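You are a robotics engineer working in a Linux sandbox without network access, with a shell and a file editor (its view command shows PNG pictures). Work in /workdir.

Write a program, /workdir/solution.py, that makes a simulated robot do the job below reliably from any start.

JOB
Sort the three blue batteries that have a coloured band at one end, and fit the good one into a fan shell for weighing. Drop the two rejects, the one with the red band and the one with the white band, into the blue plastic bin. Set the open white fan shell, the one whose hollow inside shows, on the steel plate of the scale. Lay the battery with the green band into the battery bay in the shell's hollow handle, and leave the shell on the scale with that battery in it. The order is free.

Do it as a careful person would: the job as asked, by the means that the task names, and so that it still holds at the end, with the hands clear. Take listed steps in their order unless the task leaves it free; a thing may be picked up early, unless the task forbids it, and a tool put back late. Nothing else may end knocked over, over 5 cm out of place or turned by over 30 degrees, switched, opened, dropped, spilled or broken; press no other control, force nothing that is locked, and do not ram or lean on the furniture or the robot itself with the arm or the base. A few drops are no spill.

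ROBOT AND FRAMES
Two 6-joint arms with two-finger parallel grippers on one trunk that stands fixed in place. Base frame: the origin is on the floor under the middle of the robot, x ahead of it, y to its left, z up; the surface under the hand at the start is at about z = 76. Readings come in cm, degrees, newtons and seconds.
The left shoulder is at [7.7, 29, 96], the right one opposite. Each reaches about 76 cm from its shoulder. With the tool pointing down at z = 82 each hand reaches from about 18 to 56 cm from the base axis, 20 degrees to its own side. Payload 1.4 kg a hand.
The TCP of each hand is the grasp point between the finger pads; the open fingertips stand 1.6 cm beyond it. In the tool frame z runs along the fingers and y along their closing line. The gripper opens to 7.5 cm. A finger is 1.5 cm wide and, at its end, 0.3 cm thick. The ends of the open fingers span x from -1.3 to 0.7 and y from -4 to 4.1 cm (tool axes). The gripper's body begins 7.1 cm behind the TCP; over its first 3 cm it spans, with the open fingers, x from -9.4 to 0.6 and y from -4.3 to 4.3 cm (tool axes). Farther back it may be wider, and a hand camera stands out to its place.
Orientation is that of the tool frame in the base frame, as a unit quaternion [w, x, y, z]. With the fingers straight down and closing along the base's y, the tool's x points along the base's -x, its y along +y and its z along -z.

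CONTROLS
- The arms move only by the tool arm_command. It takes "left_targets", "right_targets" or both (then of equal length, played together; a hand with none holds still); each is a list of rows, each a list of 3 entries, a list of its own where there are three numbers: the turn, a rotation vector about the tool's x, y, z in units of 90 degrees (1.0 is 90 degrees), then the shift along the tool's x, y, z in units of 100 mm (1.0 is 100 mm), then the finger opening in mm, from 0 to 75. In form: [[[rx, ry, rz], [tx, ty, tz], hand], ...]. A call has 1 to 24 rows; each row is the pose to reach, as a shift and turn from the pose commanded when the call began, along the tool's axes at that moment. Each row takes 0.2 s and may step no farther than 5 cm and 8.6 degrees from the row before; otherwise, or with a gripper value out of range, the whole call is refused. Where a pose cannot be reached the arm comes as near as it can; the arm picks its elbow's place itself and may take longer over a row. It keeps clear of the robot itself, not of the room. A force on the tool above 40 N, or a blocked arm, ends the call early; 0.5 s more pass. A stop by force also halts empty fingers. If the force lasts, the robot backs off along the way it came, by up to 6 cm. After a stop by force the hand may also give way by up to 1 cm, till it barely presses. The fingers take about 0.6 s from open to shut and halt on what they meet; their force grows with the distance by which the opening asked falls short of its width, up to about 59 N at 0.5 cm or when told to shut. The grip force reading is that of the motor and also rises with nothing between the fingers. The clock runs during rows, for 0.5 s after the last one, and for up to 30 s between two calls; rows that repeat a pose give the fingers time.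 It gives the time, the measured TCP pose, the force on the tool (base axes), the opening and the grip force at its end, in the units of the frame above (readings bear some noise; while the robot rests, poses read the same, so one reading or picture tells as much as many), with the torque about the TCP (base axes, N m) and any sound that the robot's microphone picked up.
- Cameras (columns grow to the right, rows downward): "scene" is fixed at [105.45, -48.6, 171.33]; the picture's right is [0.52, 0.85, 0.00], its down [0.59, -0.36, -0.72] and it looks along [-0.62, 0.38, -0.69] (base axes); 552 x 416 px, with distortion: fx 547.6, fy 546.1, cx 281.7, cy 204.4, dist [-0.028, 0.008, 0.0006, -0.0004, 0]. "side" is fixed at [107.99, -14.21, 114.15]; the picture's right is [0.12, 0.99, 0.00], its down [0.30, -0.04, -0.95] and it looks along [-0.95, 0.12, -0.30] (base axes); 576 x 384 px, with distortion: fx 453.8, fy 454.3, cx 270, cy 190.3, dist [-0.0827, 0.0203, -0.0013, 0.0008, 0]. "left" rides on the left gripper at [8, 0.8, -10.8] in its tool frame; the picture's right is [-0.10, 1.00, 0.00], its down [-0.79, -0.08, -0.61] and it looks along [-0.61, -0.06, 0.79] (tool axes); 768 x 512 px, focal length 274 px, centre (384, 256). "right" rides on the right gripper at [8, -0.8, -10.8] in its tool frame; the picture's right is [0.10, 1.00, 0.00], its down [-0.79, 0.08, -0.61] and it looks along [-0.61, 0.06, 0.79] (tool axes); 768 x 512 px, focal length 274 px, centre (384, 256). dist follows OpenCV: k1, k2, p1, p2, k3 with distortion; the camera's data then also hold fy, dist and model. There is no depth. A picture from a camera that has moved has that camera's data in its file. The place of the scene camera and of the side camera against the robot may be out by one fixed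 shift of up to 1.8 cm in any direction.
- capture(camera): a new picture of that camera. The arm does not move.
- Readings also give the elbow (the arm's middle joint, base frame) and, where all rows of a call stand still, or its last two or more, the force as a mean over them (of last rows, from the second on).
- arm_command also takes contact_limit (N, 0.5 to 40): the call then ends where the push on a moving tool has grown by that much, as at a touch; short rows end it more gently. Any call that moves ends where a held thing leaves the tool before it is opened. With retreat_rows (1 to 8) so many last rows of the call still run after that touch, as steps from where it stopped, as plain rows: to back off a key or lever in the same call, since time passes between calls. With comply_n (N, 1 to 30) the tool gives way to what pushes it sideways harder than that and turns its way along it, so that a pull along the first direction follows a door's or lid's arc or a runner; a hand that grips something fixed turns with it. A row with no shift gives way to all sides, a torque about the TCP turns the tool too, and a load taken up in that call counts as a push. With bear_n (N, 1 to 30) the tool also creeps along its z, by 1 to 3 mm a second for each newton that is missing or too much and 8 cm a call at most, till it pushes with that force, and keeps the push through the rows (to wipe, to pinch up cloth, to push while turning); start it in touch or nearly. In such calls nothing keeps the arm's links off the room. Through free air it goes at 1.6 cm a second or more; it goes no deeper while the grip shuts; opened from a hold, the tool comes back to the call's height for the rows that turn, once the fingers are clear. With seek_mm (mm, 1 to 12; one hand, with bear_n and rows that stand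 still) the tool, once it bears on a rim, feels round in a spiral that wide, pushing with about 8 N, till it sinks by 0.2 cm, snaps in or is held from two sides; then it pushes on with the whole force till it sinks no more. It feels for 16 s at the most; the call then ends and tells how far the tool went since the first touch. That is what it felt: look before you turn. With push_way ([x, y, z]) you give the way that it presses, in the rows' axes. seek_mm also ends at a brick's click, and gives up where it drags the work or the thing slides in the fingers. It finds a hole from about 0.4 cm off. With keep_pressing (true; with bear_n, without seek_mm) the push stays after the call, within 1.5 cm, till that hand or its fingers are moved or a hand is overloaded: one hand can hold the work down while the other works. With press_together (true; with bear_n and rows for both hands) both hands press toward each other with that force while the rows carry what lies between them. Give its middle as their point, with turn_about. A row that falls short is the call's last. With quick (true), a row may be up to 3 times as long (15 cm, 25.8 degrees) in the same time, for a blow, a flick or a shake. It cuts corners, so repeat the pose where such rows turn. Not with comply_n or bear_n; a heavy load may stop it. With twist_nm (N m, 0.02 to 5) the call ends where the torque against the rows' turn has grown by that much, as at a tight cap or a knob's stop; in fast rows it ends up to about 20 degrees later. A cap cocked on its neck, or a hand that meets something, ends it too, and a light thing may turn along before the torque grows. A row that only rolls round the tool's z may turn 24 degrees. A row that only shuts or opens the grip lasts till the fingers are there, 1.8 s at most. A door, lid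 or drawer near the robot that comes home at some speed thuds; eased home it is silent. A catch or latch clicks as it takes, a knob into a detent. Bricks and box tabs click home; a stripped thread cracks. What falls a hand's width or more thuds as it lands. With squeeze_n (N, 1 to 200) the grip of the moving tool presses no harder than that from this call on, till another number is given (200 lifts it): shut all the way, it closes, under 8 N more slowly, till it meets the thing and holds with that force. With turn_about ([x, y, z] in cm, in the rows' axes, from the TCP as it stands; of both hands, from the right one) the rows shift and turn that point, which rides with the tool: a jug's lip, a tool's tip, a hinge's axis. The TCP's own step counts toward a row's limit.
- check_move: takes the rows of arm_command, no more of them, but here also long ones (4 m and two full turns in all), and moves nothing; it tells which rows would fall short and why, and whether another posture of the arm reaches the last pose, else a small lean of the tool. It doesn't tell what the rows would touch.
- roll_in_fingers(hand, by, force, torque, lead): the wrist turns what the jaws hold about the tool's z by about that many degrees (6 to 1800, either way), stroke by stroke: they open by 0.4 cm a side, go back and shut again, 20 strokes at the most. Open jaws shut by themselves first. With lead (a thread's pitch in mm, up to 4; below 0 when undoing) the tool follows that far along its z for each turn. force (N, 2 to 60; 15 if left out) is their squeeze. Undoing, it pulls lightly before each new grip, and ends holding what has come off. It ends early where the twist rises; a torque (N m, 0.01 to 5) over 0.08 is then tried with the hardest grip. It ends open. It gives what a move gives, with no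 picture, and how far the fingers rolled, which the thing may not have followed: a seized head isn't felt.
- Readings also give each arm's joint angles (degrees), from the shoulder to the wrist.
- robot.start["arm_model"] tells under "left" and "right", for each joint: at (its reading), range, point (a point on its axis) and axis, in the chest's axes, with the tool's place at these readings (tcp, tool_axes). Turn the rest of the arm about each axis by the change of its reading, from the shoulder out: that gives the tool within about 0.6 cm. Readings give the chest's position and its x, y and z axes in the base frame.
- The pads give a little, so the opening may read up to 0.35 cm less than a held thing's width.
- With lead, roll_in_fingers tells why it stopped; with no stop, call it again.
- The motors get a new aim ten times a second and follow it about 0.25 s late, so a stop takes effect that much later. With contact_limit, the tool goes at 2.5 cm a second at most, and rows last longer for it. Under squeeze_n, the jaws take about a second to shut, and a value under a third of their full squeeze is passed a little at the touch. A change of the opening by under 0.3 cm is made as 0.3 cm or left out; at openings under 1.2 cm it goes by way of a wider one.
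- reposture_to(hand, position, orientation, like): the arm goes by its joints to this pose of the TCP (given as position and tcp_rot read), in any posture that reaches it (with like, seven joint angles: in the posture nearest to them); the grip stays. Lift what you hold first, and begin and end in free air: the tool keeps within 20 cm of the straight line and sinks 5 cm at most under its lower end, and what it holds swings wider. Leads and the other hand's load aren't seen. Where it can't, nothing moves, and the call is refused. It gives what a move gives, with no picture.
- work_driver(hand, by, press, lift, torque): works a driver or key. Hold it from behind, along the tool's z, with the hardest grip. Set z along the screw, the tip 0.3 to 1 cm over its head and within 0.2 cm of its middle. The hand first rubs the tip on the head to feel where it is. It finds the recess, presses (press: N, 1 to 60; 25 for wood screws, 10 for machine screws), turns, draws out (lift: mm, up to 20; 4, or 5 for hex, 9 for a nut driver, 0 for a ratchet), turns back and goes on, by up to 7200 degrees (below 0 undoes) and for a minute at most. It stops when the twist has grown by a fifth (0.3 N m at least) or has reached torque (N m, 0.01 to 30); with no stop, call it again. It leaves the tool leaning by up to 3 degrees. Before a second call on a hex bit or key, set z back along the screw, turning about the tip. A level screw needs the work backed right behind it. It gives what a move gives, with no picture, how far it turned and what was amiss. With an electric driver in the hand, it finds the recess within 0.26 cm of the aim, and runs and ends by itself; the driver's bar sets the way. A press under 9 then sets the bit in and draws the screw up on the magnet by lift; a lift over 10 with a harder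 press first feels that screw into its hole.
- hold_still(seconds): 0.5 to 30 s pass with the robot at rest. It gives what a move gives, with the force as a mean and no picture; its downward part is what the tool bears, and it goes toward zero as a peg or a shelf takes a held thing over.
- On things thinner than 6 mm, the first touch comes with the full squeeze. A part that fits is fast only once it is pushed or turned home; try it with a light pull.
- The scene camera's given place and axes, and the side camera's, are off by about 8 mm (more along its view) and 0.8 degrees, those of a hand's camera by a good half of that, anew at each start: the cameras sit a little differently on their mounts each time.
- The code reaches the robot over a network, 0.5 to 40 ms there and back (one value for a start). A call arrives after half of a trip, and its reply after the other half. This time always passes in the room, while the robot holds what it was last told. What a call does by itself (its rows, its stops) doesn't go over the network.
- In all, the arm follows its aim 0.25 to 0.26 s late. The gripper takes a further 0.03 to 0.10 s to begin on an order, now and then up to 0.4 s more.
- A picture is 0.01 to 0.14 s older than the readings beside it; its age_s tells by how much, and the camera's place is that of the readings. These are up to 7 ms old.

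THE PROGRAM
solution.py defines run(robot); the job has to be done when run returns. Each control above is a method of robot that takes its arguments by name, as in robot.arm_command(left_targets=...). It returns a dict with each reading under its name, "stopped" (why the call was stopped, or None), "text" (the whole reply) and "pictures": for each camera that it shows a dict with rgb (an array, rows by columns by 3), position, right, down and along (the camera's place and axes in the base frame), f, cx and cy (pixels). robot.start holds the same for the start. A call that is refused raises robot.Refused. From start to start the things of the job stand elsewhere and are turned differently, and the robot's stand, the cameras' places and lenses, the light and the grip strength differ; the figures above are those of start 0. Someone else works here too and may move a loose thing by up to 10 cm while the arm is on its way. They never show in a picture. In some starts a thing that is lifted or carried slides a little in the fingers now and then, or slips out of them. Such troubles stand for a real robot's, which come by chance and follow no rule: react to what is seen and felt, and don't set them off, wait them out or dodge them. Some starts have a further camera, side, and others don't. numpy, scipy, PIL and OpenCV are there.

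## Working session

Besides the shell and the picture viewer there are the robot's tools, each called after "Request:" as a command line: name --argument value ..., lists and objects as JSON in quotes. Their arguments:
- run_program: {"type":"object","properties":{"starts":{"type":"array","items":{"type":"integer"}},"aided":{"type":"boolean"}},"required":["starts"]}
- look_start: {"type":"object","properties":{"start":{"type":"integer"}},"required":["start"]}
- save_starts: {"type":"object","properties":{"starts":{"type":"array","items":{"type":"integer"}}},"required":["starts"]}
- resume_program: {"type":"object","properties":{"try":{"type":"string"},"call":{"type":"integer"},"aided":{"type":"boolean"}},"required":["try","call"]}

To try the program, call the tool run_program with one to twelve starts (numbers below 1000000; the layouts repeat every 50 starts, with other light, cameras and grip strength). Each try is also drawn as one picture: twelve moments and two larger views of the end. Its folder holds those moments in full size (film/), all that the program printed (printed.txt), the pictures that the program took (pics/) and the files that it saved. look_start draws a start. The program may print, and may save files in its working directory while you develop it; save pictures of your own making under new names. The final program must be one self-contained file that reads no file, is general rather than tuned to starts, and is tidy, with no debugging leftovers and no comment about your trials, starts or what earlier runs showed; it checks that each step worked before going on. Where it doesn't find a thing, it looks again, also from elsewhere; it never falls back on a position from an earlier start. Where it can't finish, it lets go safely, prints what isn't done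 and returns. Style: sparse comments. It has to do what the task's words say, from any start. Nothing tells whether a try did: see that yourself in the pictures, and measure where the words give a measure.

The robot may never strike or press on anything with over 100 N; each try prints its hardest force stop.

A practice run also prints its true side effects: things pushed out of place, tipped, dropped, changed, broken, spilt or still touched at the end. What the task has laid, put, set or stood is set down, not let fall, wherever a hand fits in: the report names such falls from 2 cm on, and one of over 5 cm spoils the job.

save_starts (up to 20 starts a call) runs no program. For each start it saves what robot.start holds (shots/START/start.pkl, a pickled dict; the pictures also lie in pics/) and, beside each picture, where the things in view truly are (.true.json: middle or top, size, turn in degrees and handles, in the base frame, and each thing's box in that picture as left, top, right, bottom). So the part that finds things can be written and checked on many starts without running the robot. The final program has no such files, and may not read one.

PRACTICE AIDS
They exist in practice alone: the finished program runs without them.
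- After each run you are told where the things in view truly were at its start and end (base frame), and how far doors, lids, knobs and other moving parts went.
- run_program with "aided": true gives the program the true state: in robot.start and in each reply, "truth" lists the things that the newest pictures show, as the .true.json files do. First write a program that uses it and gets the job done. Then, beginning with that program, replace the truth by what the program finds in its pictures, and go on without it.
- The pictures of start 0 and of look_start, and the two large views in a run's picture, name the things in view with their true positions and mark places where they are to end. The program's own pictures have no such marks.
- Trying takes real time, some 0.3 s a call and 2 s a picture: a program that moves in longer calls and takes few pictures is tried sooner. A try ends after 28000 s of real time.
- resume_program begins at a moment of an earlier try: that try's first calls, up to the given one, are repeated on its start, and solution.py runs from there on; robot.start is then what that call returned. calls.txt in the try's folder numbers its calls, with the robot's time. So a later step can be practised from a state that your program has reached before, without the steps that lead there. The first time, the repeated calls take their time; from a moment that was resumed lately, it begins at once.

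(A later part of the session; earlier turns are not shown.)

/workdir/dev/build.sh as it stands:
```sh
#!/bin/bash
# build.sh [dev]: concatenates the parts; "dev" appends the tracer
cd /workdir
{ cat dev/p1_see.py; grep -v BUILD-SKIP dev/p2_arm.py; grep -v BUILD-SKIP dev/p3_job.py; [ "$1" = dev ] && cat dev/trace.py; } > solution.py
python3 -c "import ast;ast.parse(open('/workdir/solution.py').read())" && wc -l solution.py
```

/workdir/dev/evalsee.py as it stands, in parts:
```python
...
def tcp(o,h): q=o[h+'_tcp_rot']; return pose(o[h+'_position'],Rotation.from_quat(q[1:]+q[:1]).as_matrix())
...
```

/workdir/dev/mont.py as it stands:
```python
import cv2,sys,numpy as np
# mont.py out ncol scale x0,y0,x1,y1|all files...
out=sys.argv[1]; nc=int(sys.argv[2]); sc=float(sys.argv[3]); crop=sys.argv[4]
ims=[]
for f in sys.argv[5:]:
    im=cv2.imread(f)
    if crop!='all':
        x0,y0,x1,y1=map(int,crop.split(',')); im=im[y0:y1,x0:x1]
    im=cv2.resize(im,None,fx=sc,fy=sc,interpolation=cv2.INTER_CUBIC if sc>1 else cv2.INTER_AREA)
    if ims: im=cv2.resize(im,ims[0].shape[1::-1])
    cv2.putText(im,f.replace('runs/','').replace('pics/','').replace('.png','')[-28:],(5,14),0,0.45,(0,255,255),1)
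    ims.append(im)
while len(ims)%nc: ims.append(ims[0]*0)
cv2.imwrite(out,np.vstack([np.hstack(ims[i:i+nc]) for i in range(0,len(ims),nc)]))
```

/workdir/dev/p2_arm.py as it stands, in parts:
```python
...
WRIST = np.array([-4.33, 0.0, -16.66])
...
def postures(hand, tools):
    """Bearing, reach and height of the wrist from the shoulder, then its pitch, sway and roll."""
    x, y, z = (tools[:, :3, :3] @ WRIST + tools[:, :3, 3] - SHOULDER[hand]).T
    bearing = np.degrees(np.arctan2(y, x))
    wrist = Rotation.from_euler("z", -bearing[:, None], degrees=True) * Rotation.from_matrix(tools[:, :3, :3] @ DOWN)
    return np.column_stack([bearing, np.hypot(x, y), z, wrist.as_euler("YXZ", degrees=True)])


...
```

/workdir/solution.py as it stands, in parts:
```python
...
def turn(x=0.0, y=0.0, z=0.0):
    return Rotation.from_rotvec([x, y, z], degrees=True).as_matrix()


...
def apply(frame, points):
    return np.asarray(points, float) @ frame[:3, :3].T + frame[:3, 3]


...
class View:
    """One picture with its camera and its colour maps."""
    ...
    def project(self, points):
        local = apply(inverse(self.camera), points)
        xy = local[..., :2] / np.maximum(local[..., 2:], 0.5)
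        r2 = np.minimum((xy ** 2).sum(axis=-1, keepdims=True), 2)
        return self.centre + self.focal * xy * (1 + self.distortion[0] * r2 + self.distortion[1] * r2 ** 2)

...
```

```bash
cd /workdir && head -50 runs/006_start27/trace.txt | cut -c1-220; ls runs/006_start27/pics/*.png | tr '\n' ' '; python3 dev/mont.py dev/a.png 4 0.5 all $(ls runs/006_start27/pics/*left.png | tail -n +2)
```

```text
[0 0s] survey [('scale', '(37.29 -27.10 76.23 y-0.3)'), ('bin', '(43.13 24.33 76.81 y159.6)'), ('shell', '(47.87 -6.38 76.03 y80.9)'), ('red', '(24.57 10.46 77.01 y59.9)'), ('white', '(27.78 1.89 76.93 y116.7)'), ('green
[0 0s] == discard red
[0 0s] == pick red
[0 0s] grasp red left cost 0.1 (0.50 0.00 1.05 y180.0) lean -0 side 0 at (24.57 10.46 77.01 y59.9)
[1 5s]  travel right (29.00 -40.00 100.00 y160.0) lean -0 side 0 off [0.1, -0.1, -0.2]
[2 8s]  travel left (24.82 10.89 87.06 y-120.1) lean -0 side 0 off [-0.0, -0.3, 0.1]
[3 8s]   sight red (24.44 10.98 77.43 y71.3) sh 1.00 su 1.00 tilt [-0.6, 0.5] tool-in [-0.24, -0.47, 9.68] TRUE [23.9, 11.4, 76.9] y67.0 t0
[3 8s] grasp red left cost 0.6 (0.59 0.00 1.08 y180.0) lean -5 side 0 at (24.44 10.98 77.43 y71.3)
[4 9s]    move (24.74 11.82 81.49 y-108.7) err [-0.05, 0.21, 0.13] trail [0.07, 0.08, -0.18] F [1.6, -1.8, 1.4]
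[5 9s]   sight red (24.40 11.10 77.52 y71.1) sh 1.00 su 1.00 tilt [-3.1, 1.1] tool-in [0.98, 0.03, 4.1] TRUE [23.9, 11.4, 76.9] y67.0 t0
[7 12s]    move (24.61 11.70 78.90 y-108.9) err [-0.02, 0.1, -0.11] trail [-0.19, 0.04, -0.21] F [0.0, -1.2, 0.7]
[8 12s]   sight red (24.28 10.98 77.34 y71.1) sh 1.00 su 1.00 tilt [-2.9, 1.0] tool-in [0.88, -0.03, 1.45] TRUE [23.9, 11.4, 76.9] y67.0 t0
[10 13s]    move (24.47 11.54 78.43 y-108.9) err [-0.01, -0.09, -0.03] trail [-0.27, 0.1, -0.26] F [-0.6, 1.5, 2.1]
[11 13s]   sight red (24.13 10.84 77.33 y70.7) sh 1.00 su 1.00 tilt [-2.9, 1.0] tool-in [0.69, -0.11, 1.07] TRUE [23.9, 11.4, 76.9] y67.0 t0
[12 16s]    grip 0 gap 1.75
[14 18s]    move (24.41 11.47 88.30 y-109.1) err [-0.05, -0.12, 0.09] trail [0.26, -0.2, 0.42] F [1.3, 0.8, -2.2]
[15 18s]   hold red [0.57, 0.05, 1.14] x-axis [-1.0, -0.0, -0.08] z [0.08, -0.0, -1.0] gap 1.75 fit [0.57, 0.96] TRUE [23.8, 11.2, 86.9] y67.0 t0
[15 18s] == bring bin
[17 25s]  travel left (43.14 23.97 89.04 y99.6) lean 11 side -0 off [-0.2, -0.1, -0.1]
[18 25s]   hold red [0.44, 0.1, 1.13] x-axis [-1.0, 0.02, -0.08] z [0.08, -0.0, -1.0] gap 1.75 fit [0.63, 0.72] TRUE [43.2, 23.8, 87.4] y-84.0 t19
[18 25s]   sight bin (43.20 25.02 76.63 y164.3) sh 0.81 su 0.87 tilt [0.7, -0.3] tool-in [-0.09, 1.15, 12.28] TRUE [43.8, 24.5, 79.3] y-110.0 t0
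[19 26s]    move (43.15 24.78 87.82 y103.3) err [0.22, -0.1, 0.41] trail [-0.06, 0.18, -0.28] F [0.4, -1.8, 0.9]
[20 28s]    move (43.15 24.78 81.82 y103.3) err [-0.17, 0.14, -0.18] trail [0.11, 0.04, -0.1] F [-6.4, 1.6, -0.2]
[21 29s]    grip 3.5 gap 3.54
[22 31s]    move (42.63 26.84 92.49 y103.3) err [-0.23, -0.15, -0.89] trail [0.28, 0.19, 0.76] F [0.7, -1.4, -0.9]
[23 32s]    grip 7.5 gap 7.5
[24 32s] == discard white
[24 32s] == pick white
[24 32s] grasp white left cost 0.1 (0.50 0.00 1.05 y-0.0) lean -0 side 0 at (28.59 2.25 76.77 y121.4)
[25 37s]  travel left (28.33 2.68 86.82 y121.4) lean -0 side 0 off [-0.0, 0.0, 0.1]
[26 37s]   sight white (27.14 1.37 76.90 y120.1) sh 1.00 su 0.98 tilt [1.1, 0.6] tool-in [0.56, -1.69, 10.0] TRUE [27.2, 2.4, 76.9] y116.0 t0
[26 37s] grasp white left cost 0.1 (0.50 0.00 1.05 y-0.0) lean -0 side 0 at (27.14 1.37 76.90 y120.1)
[27 39s]    move (26.92 1.74 80.95 y120.1) err [0.2, -0.09, 0.21] trail [-0.19, 0.07, -0.29] F [-3.1, 2.9, 1.8]
[28 39s]   sight white (26.79 1.47 77.06 y119.9) sh 1.00 su 0.96 tilt [2.4, 1.5] tool-in [-0.01, -0.38, 4.1] TRUE [27.2, 2.4, 76.9] y116.0 t0
[30 41s]    move (26.54 1.89 78.41 y119.8) err [-0.13, 0.19, -0.22] trail [-0.26, -0.03, -0.24] F [-1.2, 4.4, 1.0]
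[31 41s]   sight white (26.64 1.75 77.23 y120.0) sh 1.00 su 0.98 tilt [3.4, 2.0] tool-in [0.4, 0.03, 0.96] TRUE [27.2, 2.4, 76.9] y116.0 t0
[32 43s]    grip 0 gap 1.75
[34 46s]    move (26.31 2.07 88.13 y119.8) err [0.08, 0.03, 0.0] trail [-0.17, -0.32, 0.78] F [1.0, 0.0, -2.6]
[35 46s]   hold white [-0.51, 0.05, 0.97] x-axis [1.0, 0.01, -0.01] z [-0.01, -0.0, -1.0] gap 1.75 fit [0.54, 0.96] TRUE [27.1, 2.2, 86.8] y115.0 t0
[35 46s] == bring bin
[36 51s]  travel left (43.25 24.50 88.59 y-90.3) lean 1 side -0 off [-0.1, -0.2, 0.1]
[37 51s]   hold white [-0.76, -0.01, 1.12] x-axis [0.99, 0.02, -0.15] z [-0.15, -0.0, -0.99] gap 1.75 fit [0.52, 0.62] TRUE [42.7, 24.5, 87.8] y-96.0 t5
[37 51s]   sight bin (43.63 24.58 76.63 y164.2) sh 0.83 su 0.86 tilt [1.3, -1.6] tool-in [0.41, 0.44, 12.03] TRUE [43.8, 24.5, 79.3] y-110.0 t0
[38 52s]    move (43.61 23.66 87.62 y-89.9) err [0.06, 0.34, 0.01] trail [0.08, -0.11, -0.08] F [-3.6, 1.9, -1.1]
[39 53s] STOP stopped in row 4 (left hand): the arm was blocked; the commanded pose is now the measured one
[39 53s] SETBACK in move : the left arm stopped: stopped in row 4 (left hand): the arm was blocked; the commanded pose is now the measured one
[39 53s] Traceback (most recent call last):
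  File "solution.py", line 1038, in run
    try: _run(_Rob(robot))
         ~~~~^^^^^^^^^^^^^
runs/006_start27/pics/000_left.png runs/006_start27/pics/000_right.png runs/006_start27/pics/000_scene.png runs/006_start27/pics/000_side.png runs/006_start27/pics/004_left.png runs/006_start27/pics/006_left.png runs/006_start27/pics/009_left.png runs/006_start27/pics/013_left.png runs/006_start27/pics/017_left.png runs/006_start27/pics/021_left.png runs/006_start27/pics/028_left.png runs/006_start27/pics/031_left.png runs/006_start27/pics/033_left.png runs/006_start27/pics/036_left.png runs/006_start27/pics/041_left.png runs/006_start27/pics/044_left.png 
```

View /workdir/dev/a.png

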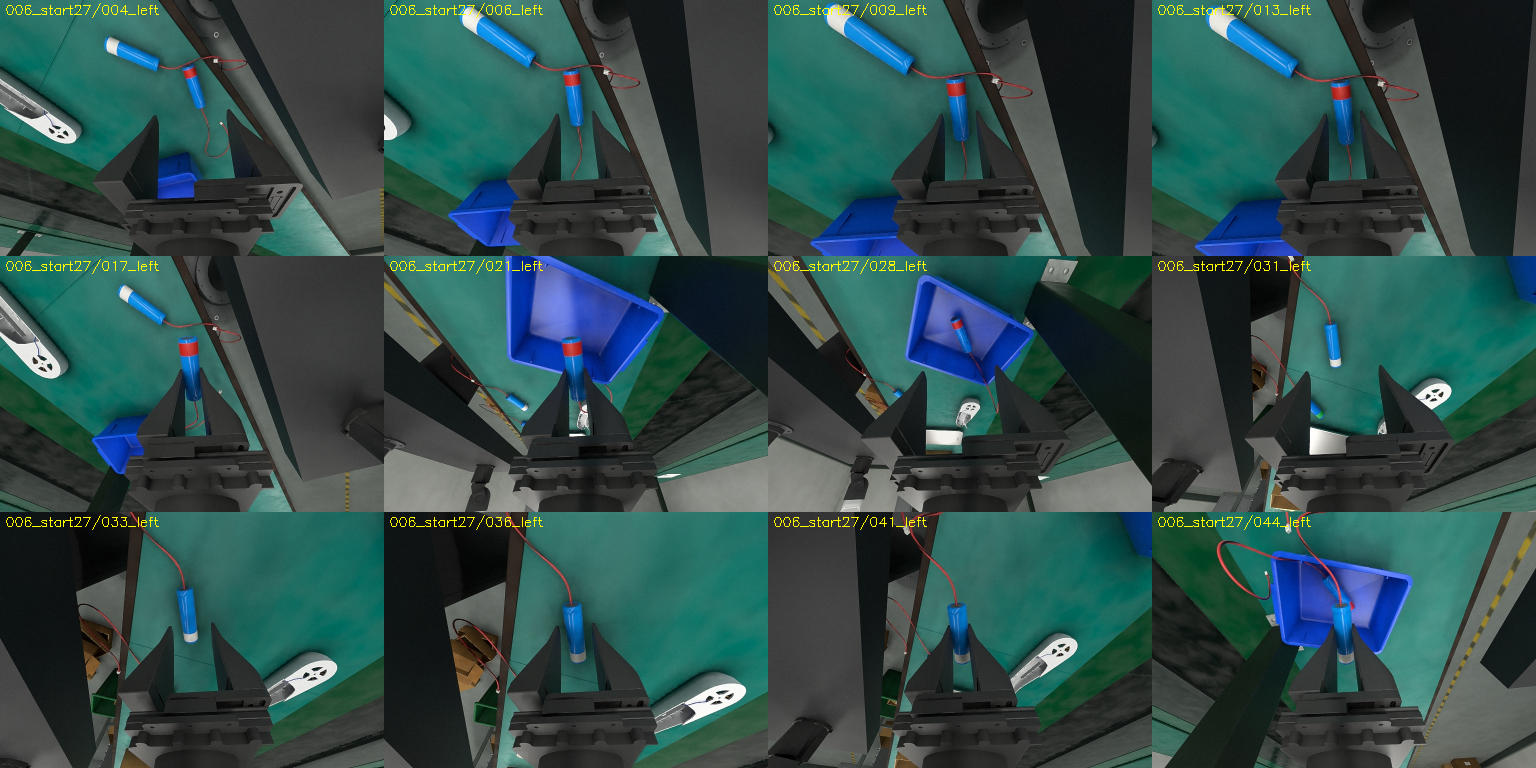

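```bash
cd /workdir && python3 - <<'E'
import pickle,numpy as np
np.set_printoptions(suppress=True,precision=3)
log,ev=pickle.load(open('runs/006_start27/log.pkl','rb'))
for n,kw,o in log[-5:]:
    print(n,{k:o[k] for k in o if k.startswith('left') or k in('t','stopped')})
print(np.array([r[0]+r[1] for r in log[-1][1]['left_targets']]))
E
ls runs/006_start27/film; head -1 runs/006_start27/trace.txt
```

```text
capture {'stopped': None}
arm_command {'stopped': None, 't': 51.1, 'left_position': [43.11, 24.27, 88.66], 'left_tcp_rot': [0.007, -0.703, 0.711, 0.006], 'left_force': [-4.3, -0.1, -1.1], 'left_wrist_torque': [0.02, -0.04, 0.03], 'left_finger_gap': 1.75, 'left_finger_force': 23.5, 'left_joint angles': [2.5, 24.6, 0.0, 95.8, 59.5, 91.0, 91.9], 'left_elbow': [19.0, 29.4, 120.01], "left joints allow a turn about the tool's z of": [220.0, -20.0]}
capture {'stopped': None}
arm_command {'stopped': None, 't': 52.2, 'left_position': [43.67, 24.0, 87.63], 'left_tcp_rot': [-0.05, 0.709, -0.702, -0.05], 'left_force': [-3.6, 1.9, -1.1], 'left_wrist_torque': [0.01, -0.02, -0.05], 'left_finger_gap': 1.75, 'left_finger_force': 22.7, 'left_joint angles': [6.1, 26.6, 0.0, 94.3, 59.9, 98.1, 96.8], 'left_elbow': [19.79, 28.51, 119.6], "left joints allow a turn about the tool's z of": [220.0, -20.0]}
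arm_command {'stopped': 'stopped in row 4 (left hand): the arm was blocked; the commanded pose is now the measured one', 't': 53.4, 'left_position': [44.15, 23.82, 86.37], 'left_tcp_rot': [-0.06, 0.71, -0.7, -0.04], 'left_force': [0.2, -0.2, -0.4], 'left_wrist_torque': [-0.03, 0.02, 0.01], 'left_finger_gap': 1.75, 'left_finger_force': 23.1, 'left_joint angles': [6.3, 27.2, 0.0, 96.6, 55.5, 98.2, 97.0], 'left_elbow': [19.99, 28.39, 119.49], "left joints allow a turn about the tool's z of": [220.0, -20.0]}
[[ 0.    -0.001  0.001  0.03   0.002  0.147]
 [ 0.001 -0.003  0.002  0.06   0.003  0.295]
 [ 0.001 -0.004  0.004  0.091  0.005  0.442]
 [ 0.001 -0.006  0.005  0.121  0.007  0.589]
 [ 0.001 -0.006  0.005  0.121  0.007  0.589]]
00_0s.png
01_8s.png
02_8s.png
03_13s.png
04_24s.png
05_29s.png
06_29s.png
07_37s.png
08_43s.png
09_51s.png
10_51s.png
11_53s.png
[0 0s] survey [('scale', '(37.29 -27.10 76.23 y-0.3)'), ('bin', '(43.13 24.33 76.81 y159.6)'), ('shell', '(47.87 -6.38 76.03 y80.9)'), ('red', '(24.57 10.46 77.01 y59.9)'), ('white', '(27.78 1.89 76.93 y116.7)'), ('green', '(28.25 -12.94 77.12 y141.7)')] missing []
```

View /workdir/runs/006_start27/film.png

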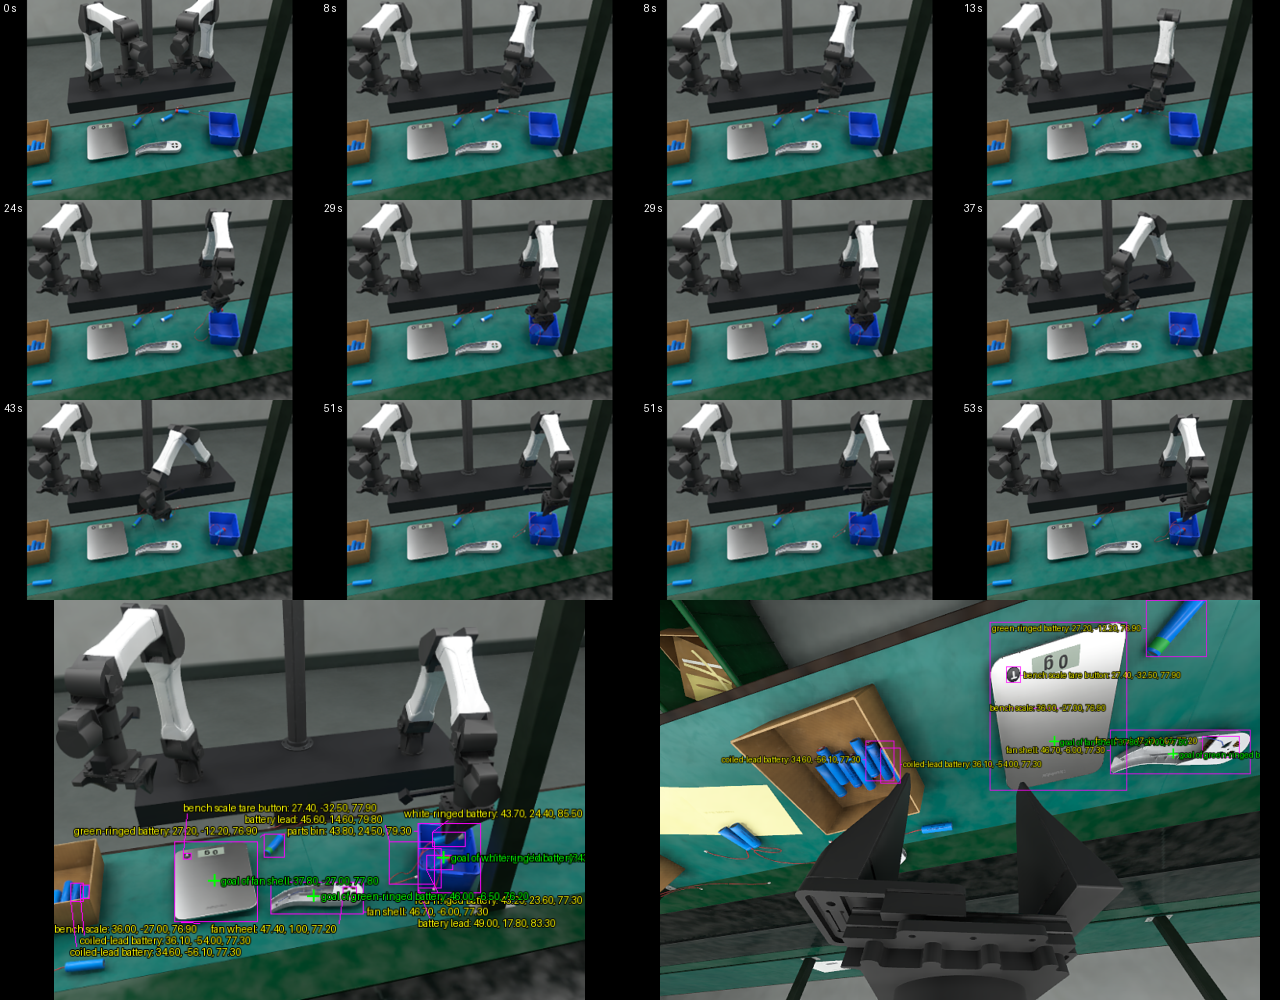

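```bash
cd /workdir && python3 - <<'E'
import cv2,numpy as np
a=[cv2.imread(f'runs/006_start27/film/{n}.png') for n in('06_29s','11_53s')]; print(a[0].shape)
h,w=a[0].shape[:2]
im=np.hstack([cv2.resize(x[int(.1*h):int(.85*h),int(.6*w):],None,fx=1800/w,fy=1800/w,interpolation=cv2.INTER_CUBIC) for x in a])
cv2.imwrite('dev/a.png',(255*(im/255.)**.6).astype('uint8'))
E
tail -5 runs/006_start27/calls.txt
```

```text
(400, 640, 3)
35 45.9 s capture
36 51.1 s arm_command
37 51.2 s capture
38 52.2 s arm_command
39 53.4 s arm_command
```

View /workdir/dev/a.png

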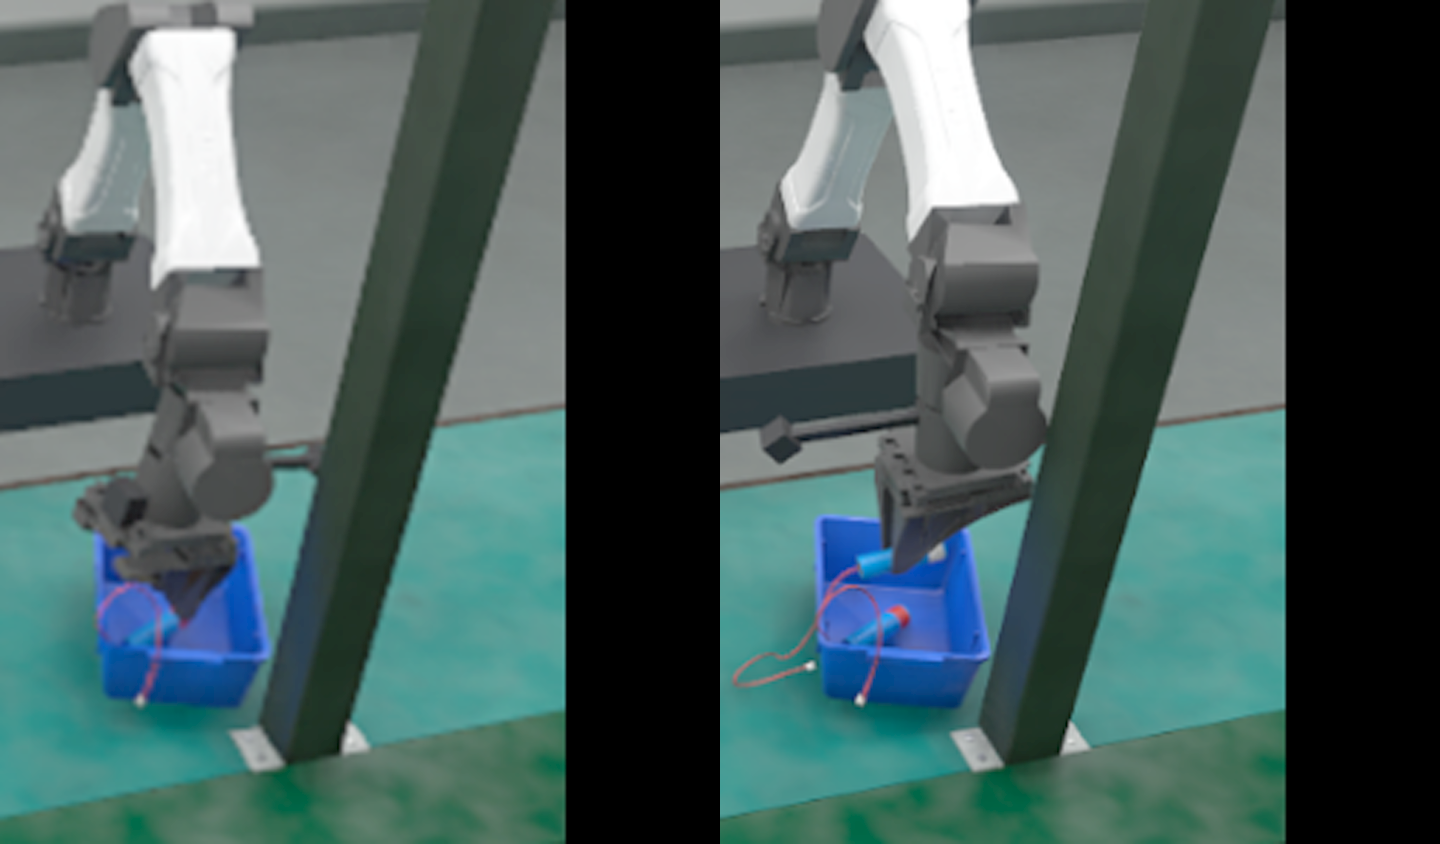

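```bash
cd /workdir
cat > dev/wrist.py <<'E'
import sys; sys.path.insert(0,'dev')
from evalsee import *
from p2_arm import *
c=[]
for s in range(40):
    st=pickle.load(open(f'shots/{s}/start.pkl','rb')); p=st['pictures']['side']; v=View(p)
    for h in('left','right'):
        T=tcp(st,h); P=postures(h,T[None])[0]; W=apply(T,WRIST); n=turn(z=P[0])[:,0]; ray=W-v.camera[:3,3]; ray/=np.linalg.norm(ray); u=v.project(W+(0,0,5))
        if 40<u[0]<530 and 30<u[1]: c.append((abs(ray@n),s,h))
c.sort(); ims=[]
for _,s,h in c[:4]:
    st=pickle.load(open(f'shots/{s}/start.pkl','rb')); p=st['pictures']['side']; v=View(p); T=tcp(st,h); P=postures(h,T[None])[0]; W=apply(T,WRIST); n=turn(z=P[0])[:,0]
    im=cv2.resize(p['rgb'][...,::-1],None,fx=4,fy=4,interpolation=cv2.INTER_CUBIC); im=(255*(im/255.)**.55).astype('uint8'); im=cv2.copyMakeBorder(im,400,400,400,400,0)
    for a in range(-10,11,5):
        for b in range(-15,15,5): cv2.circle(im,tuple(np.rint(v.project(W+a*n+(0,0,b))*4+401).astype(int)),4 if (a,b)!=(0,0) else 8,(0,0,255),-1)
    u=np.rint(v.project(W)*4+400).astype(int); ims.append(im[u[1]-300:u[1]+450,u[0]-380:u[0]+380]); print(_,s,h)
cv2.imwrite('dev/a.png',np.vstack([np.hstack(ims[:2]),np.hstack(ims[2:])]))
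E
python3 dev/wrist.py
```

```text
0.18394533700730897 1 left
0.30145554348210124 22 right
0.3107786668106006 1 right
0.5703793579607844 38 right
```

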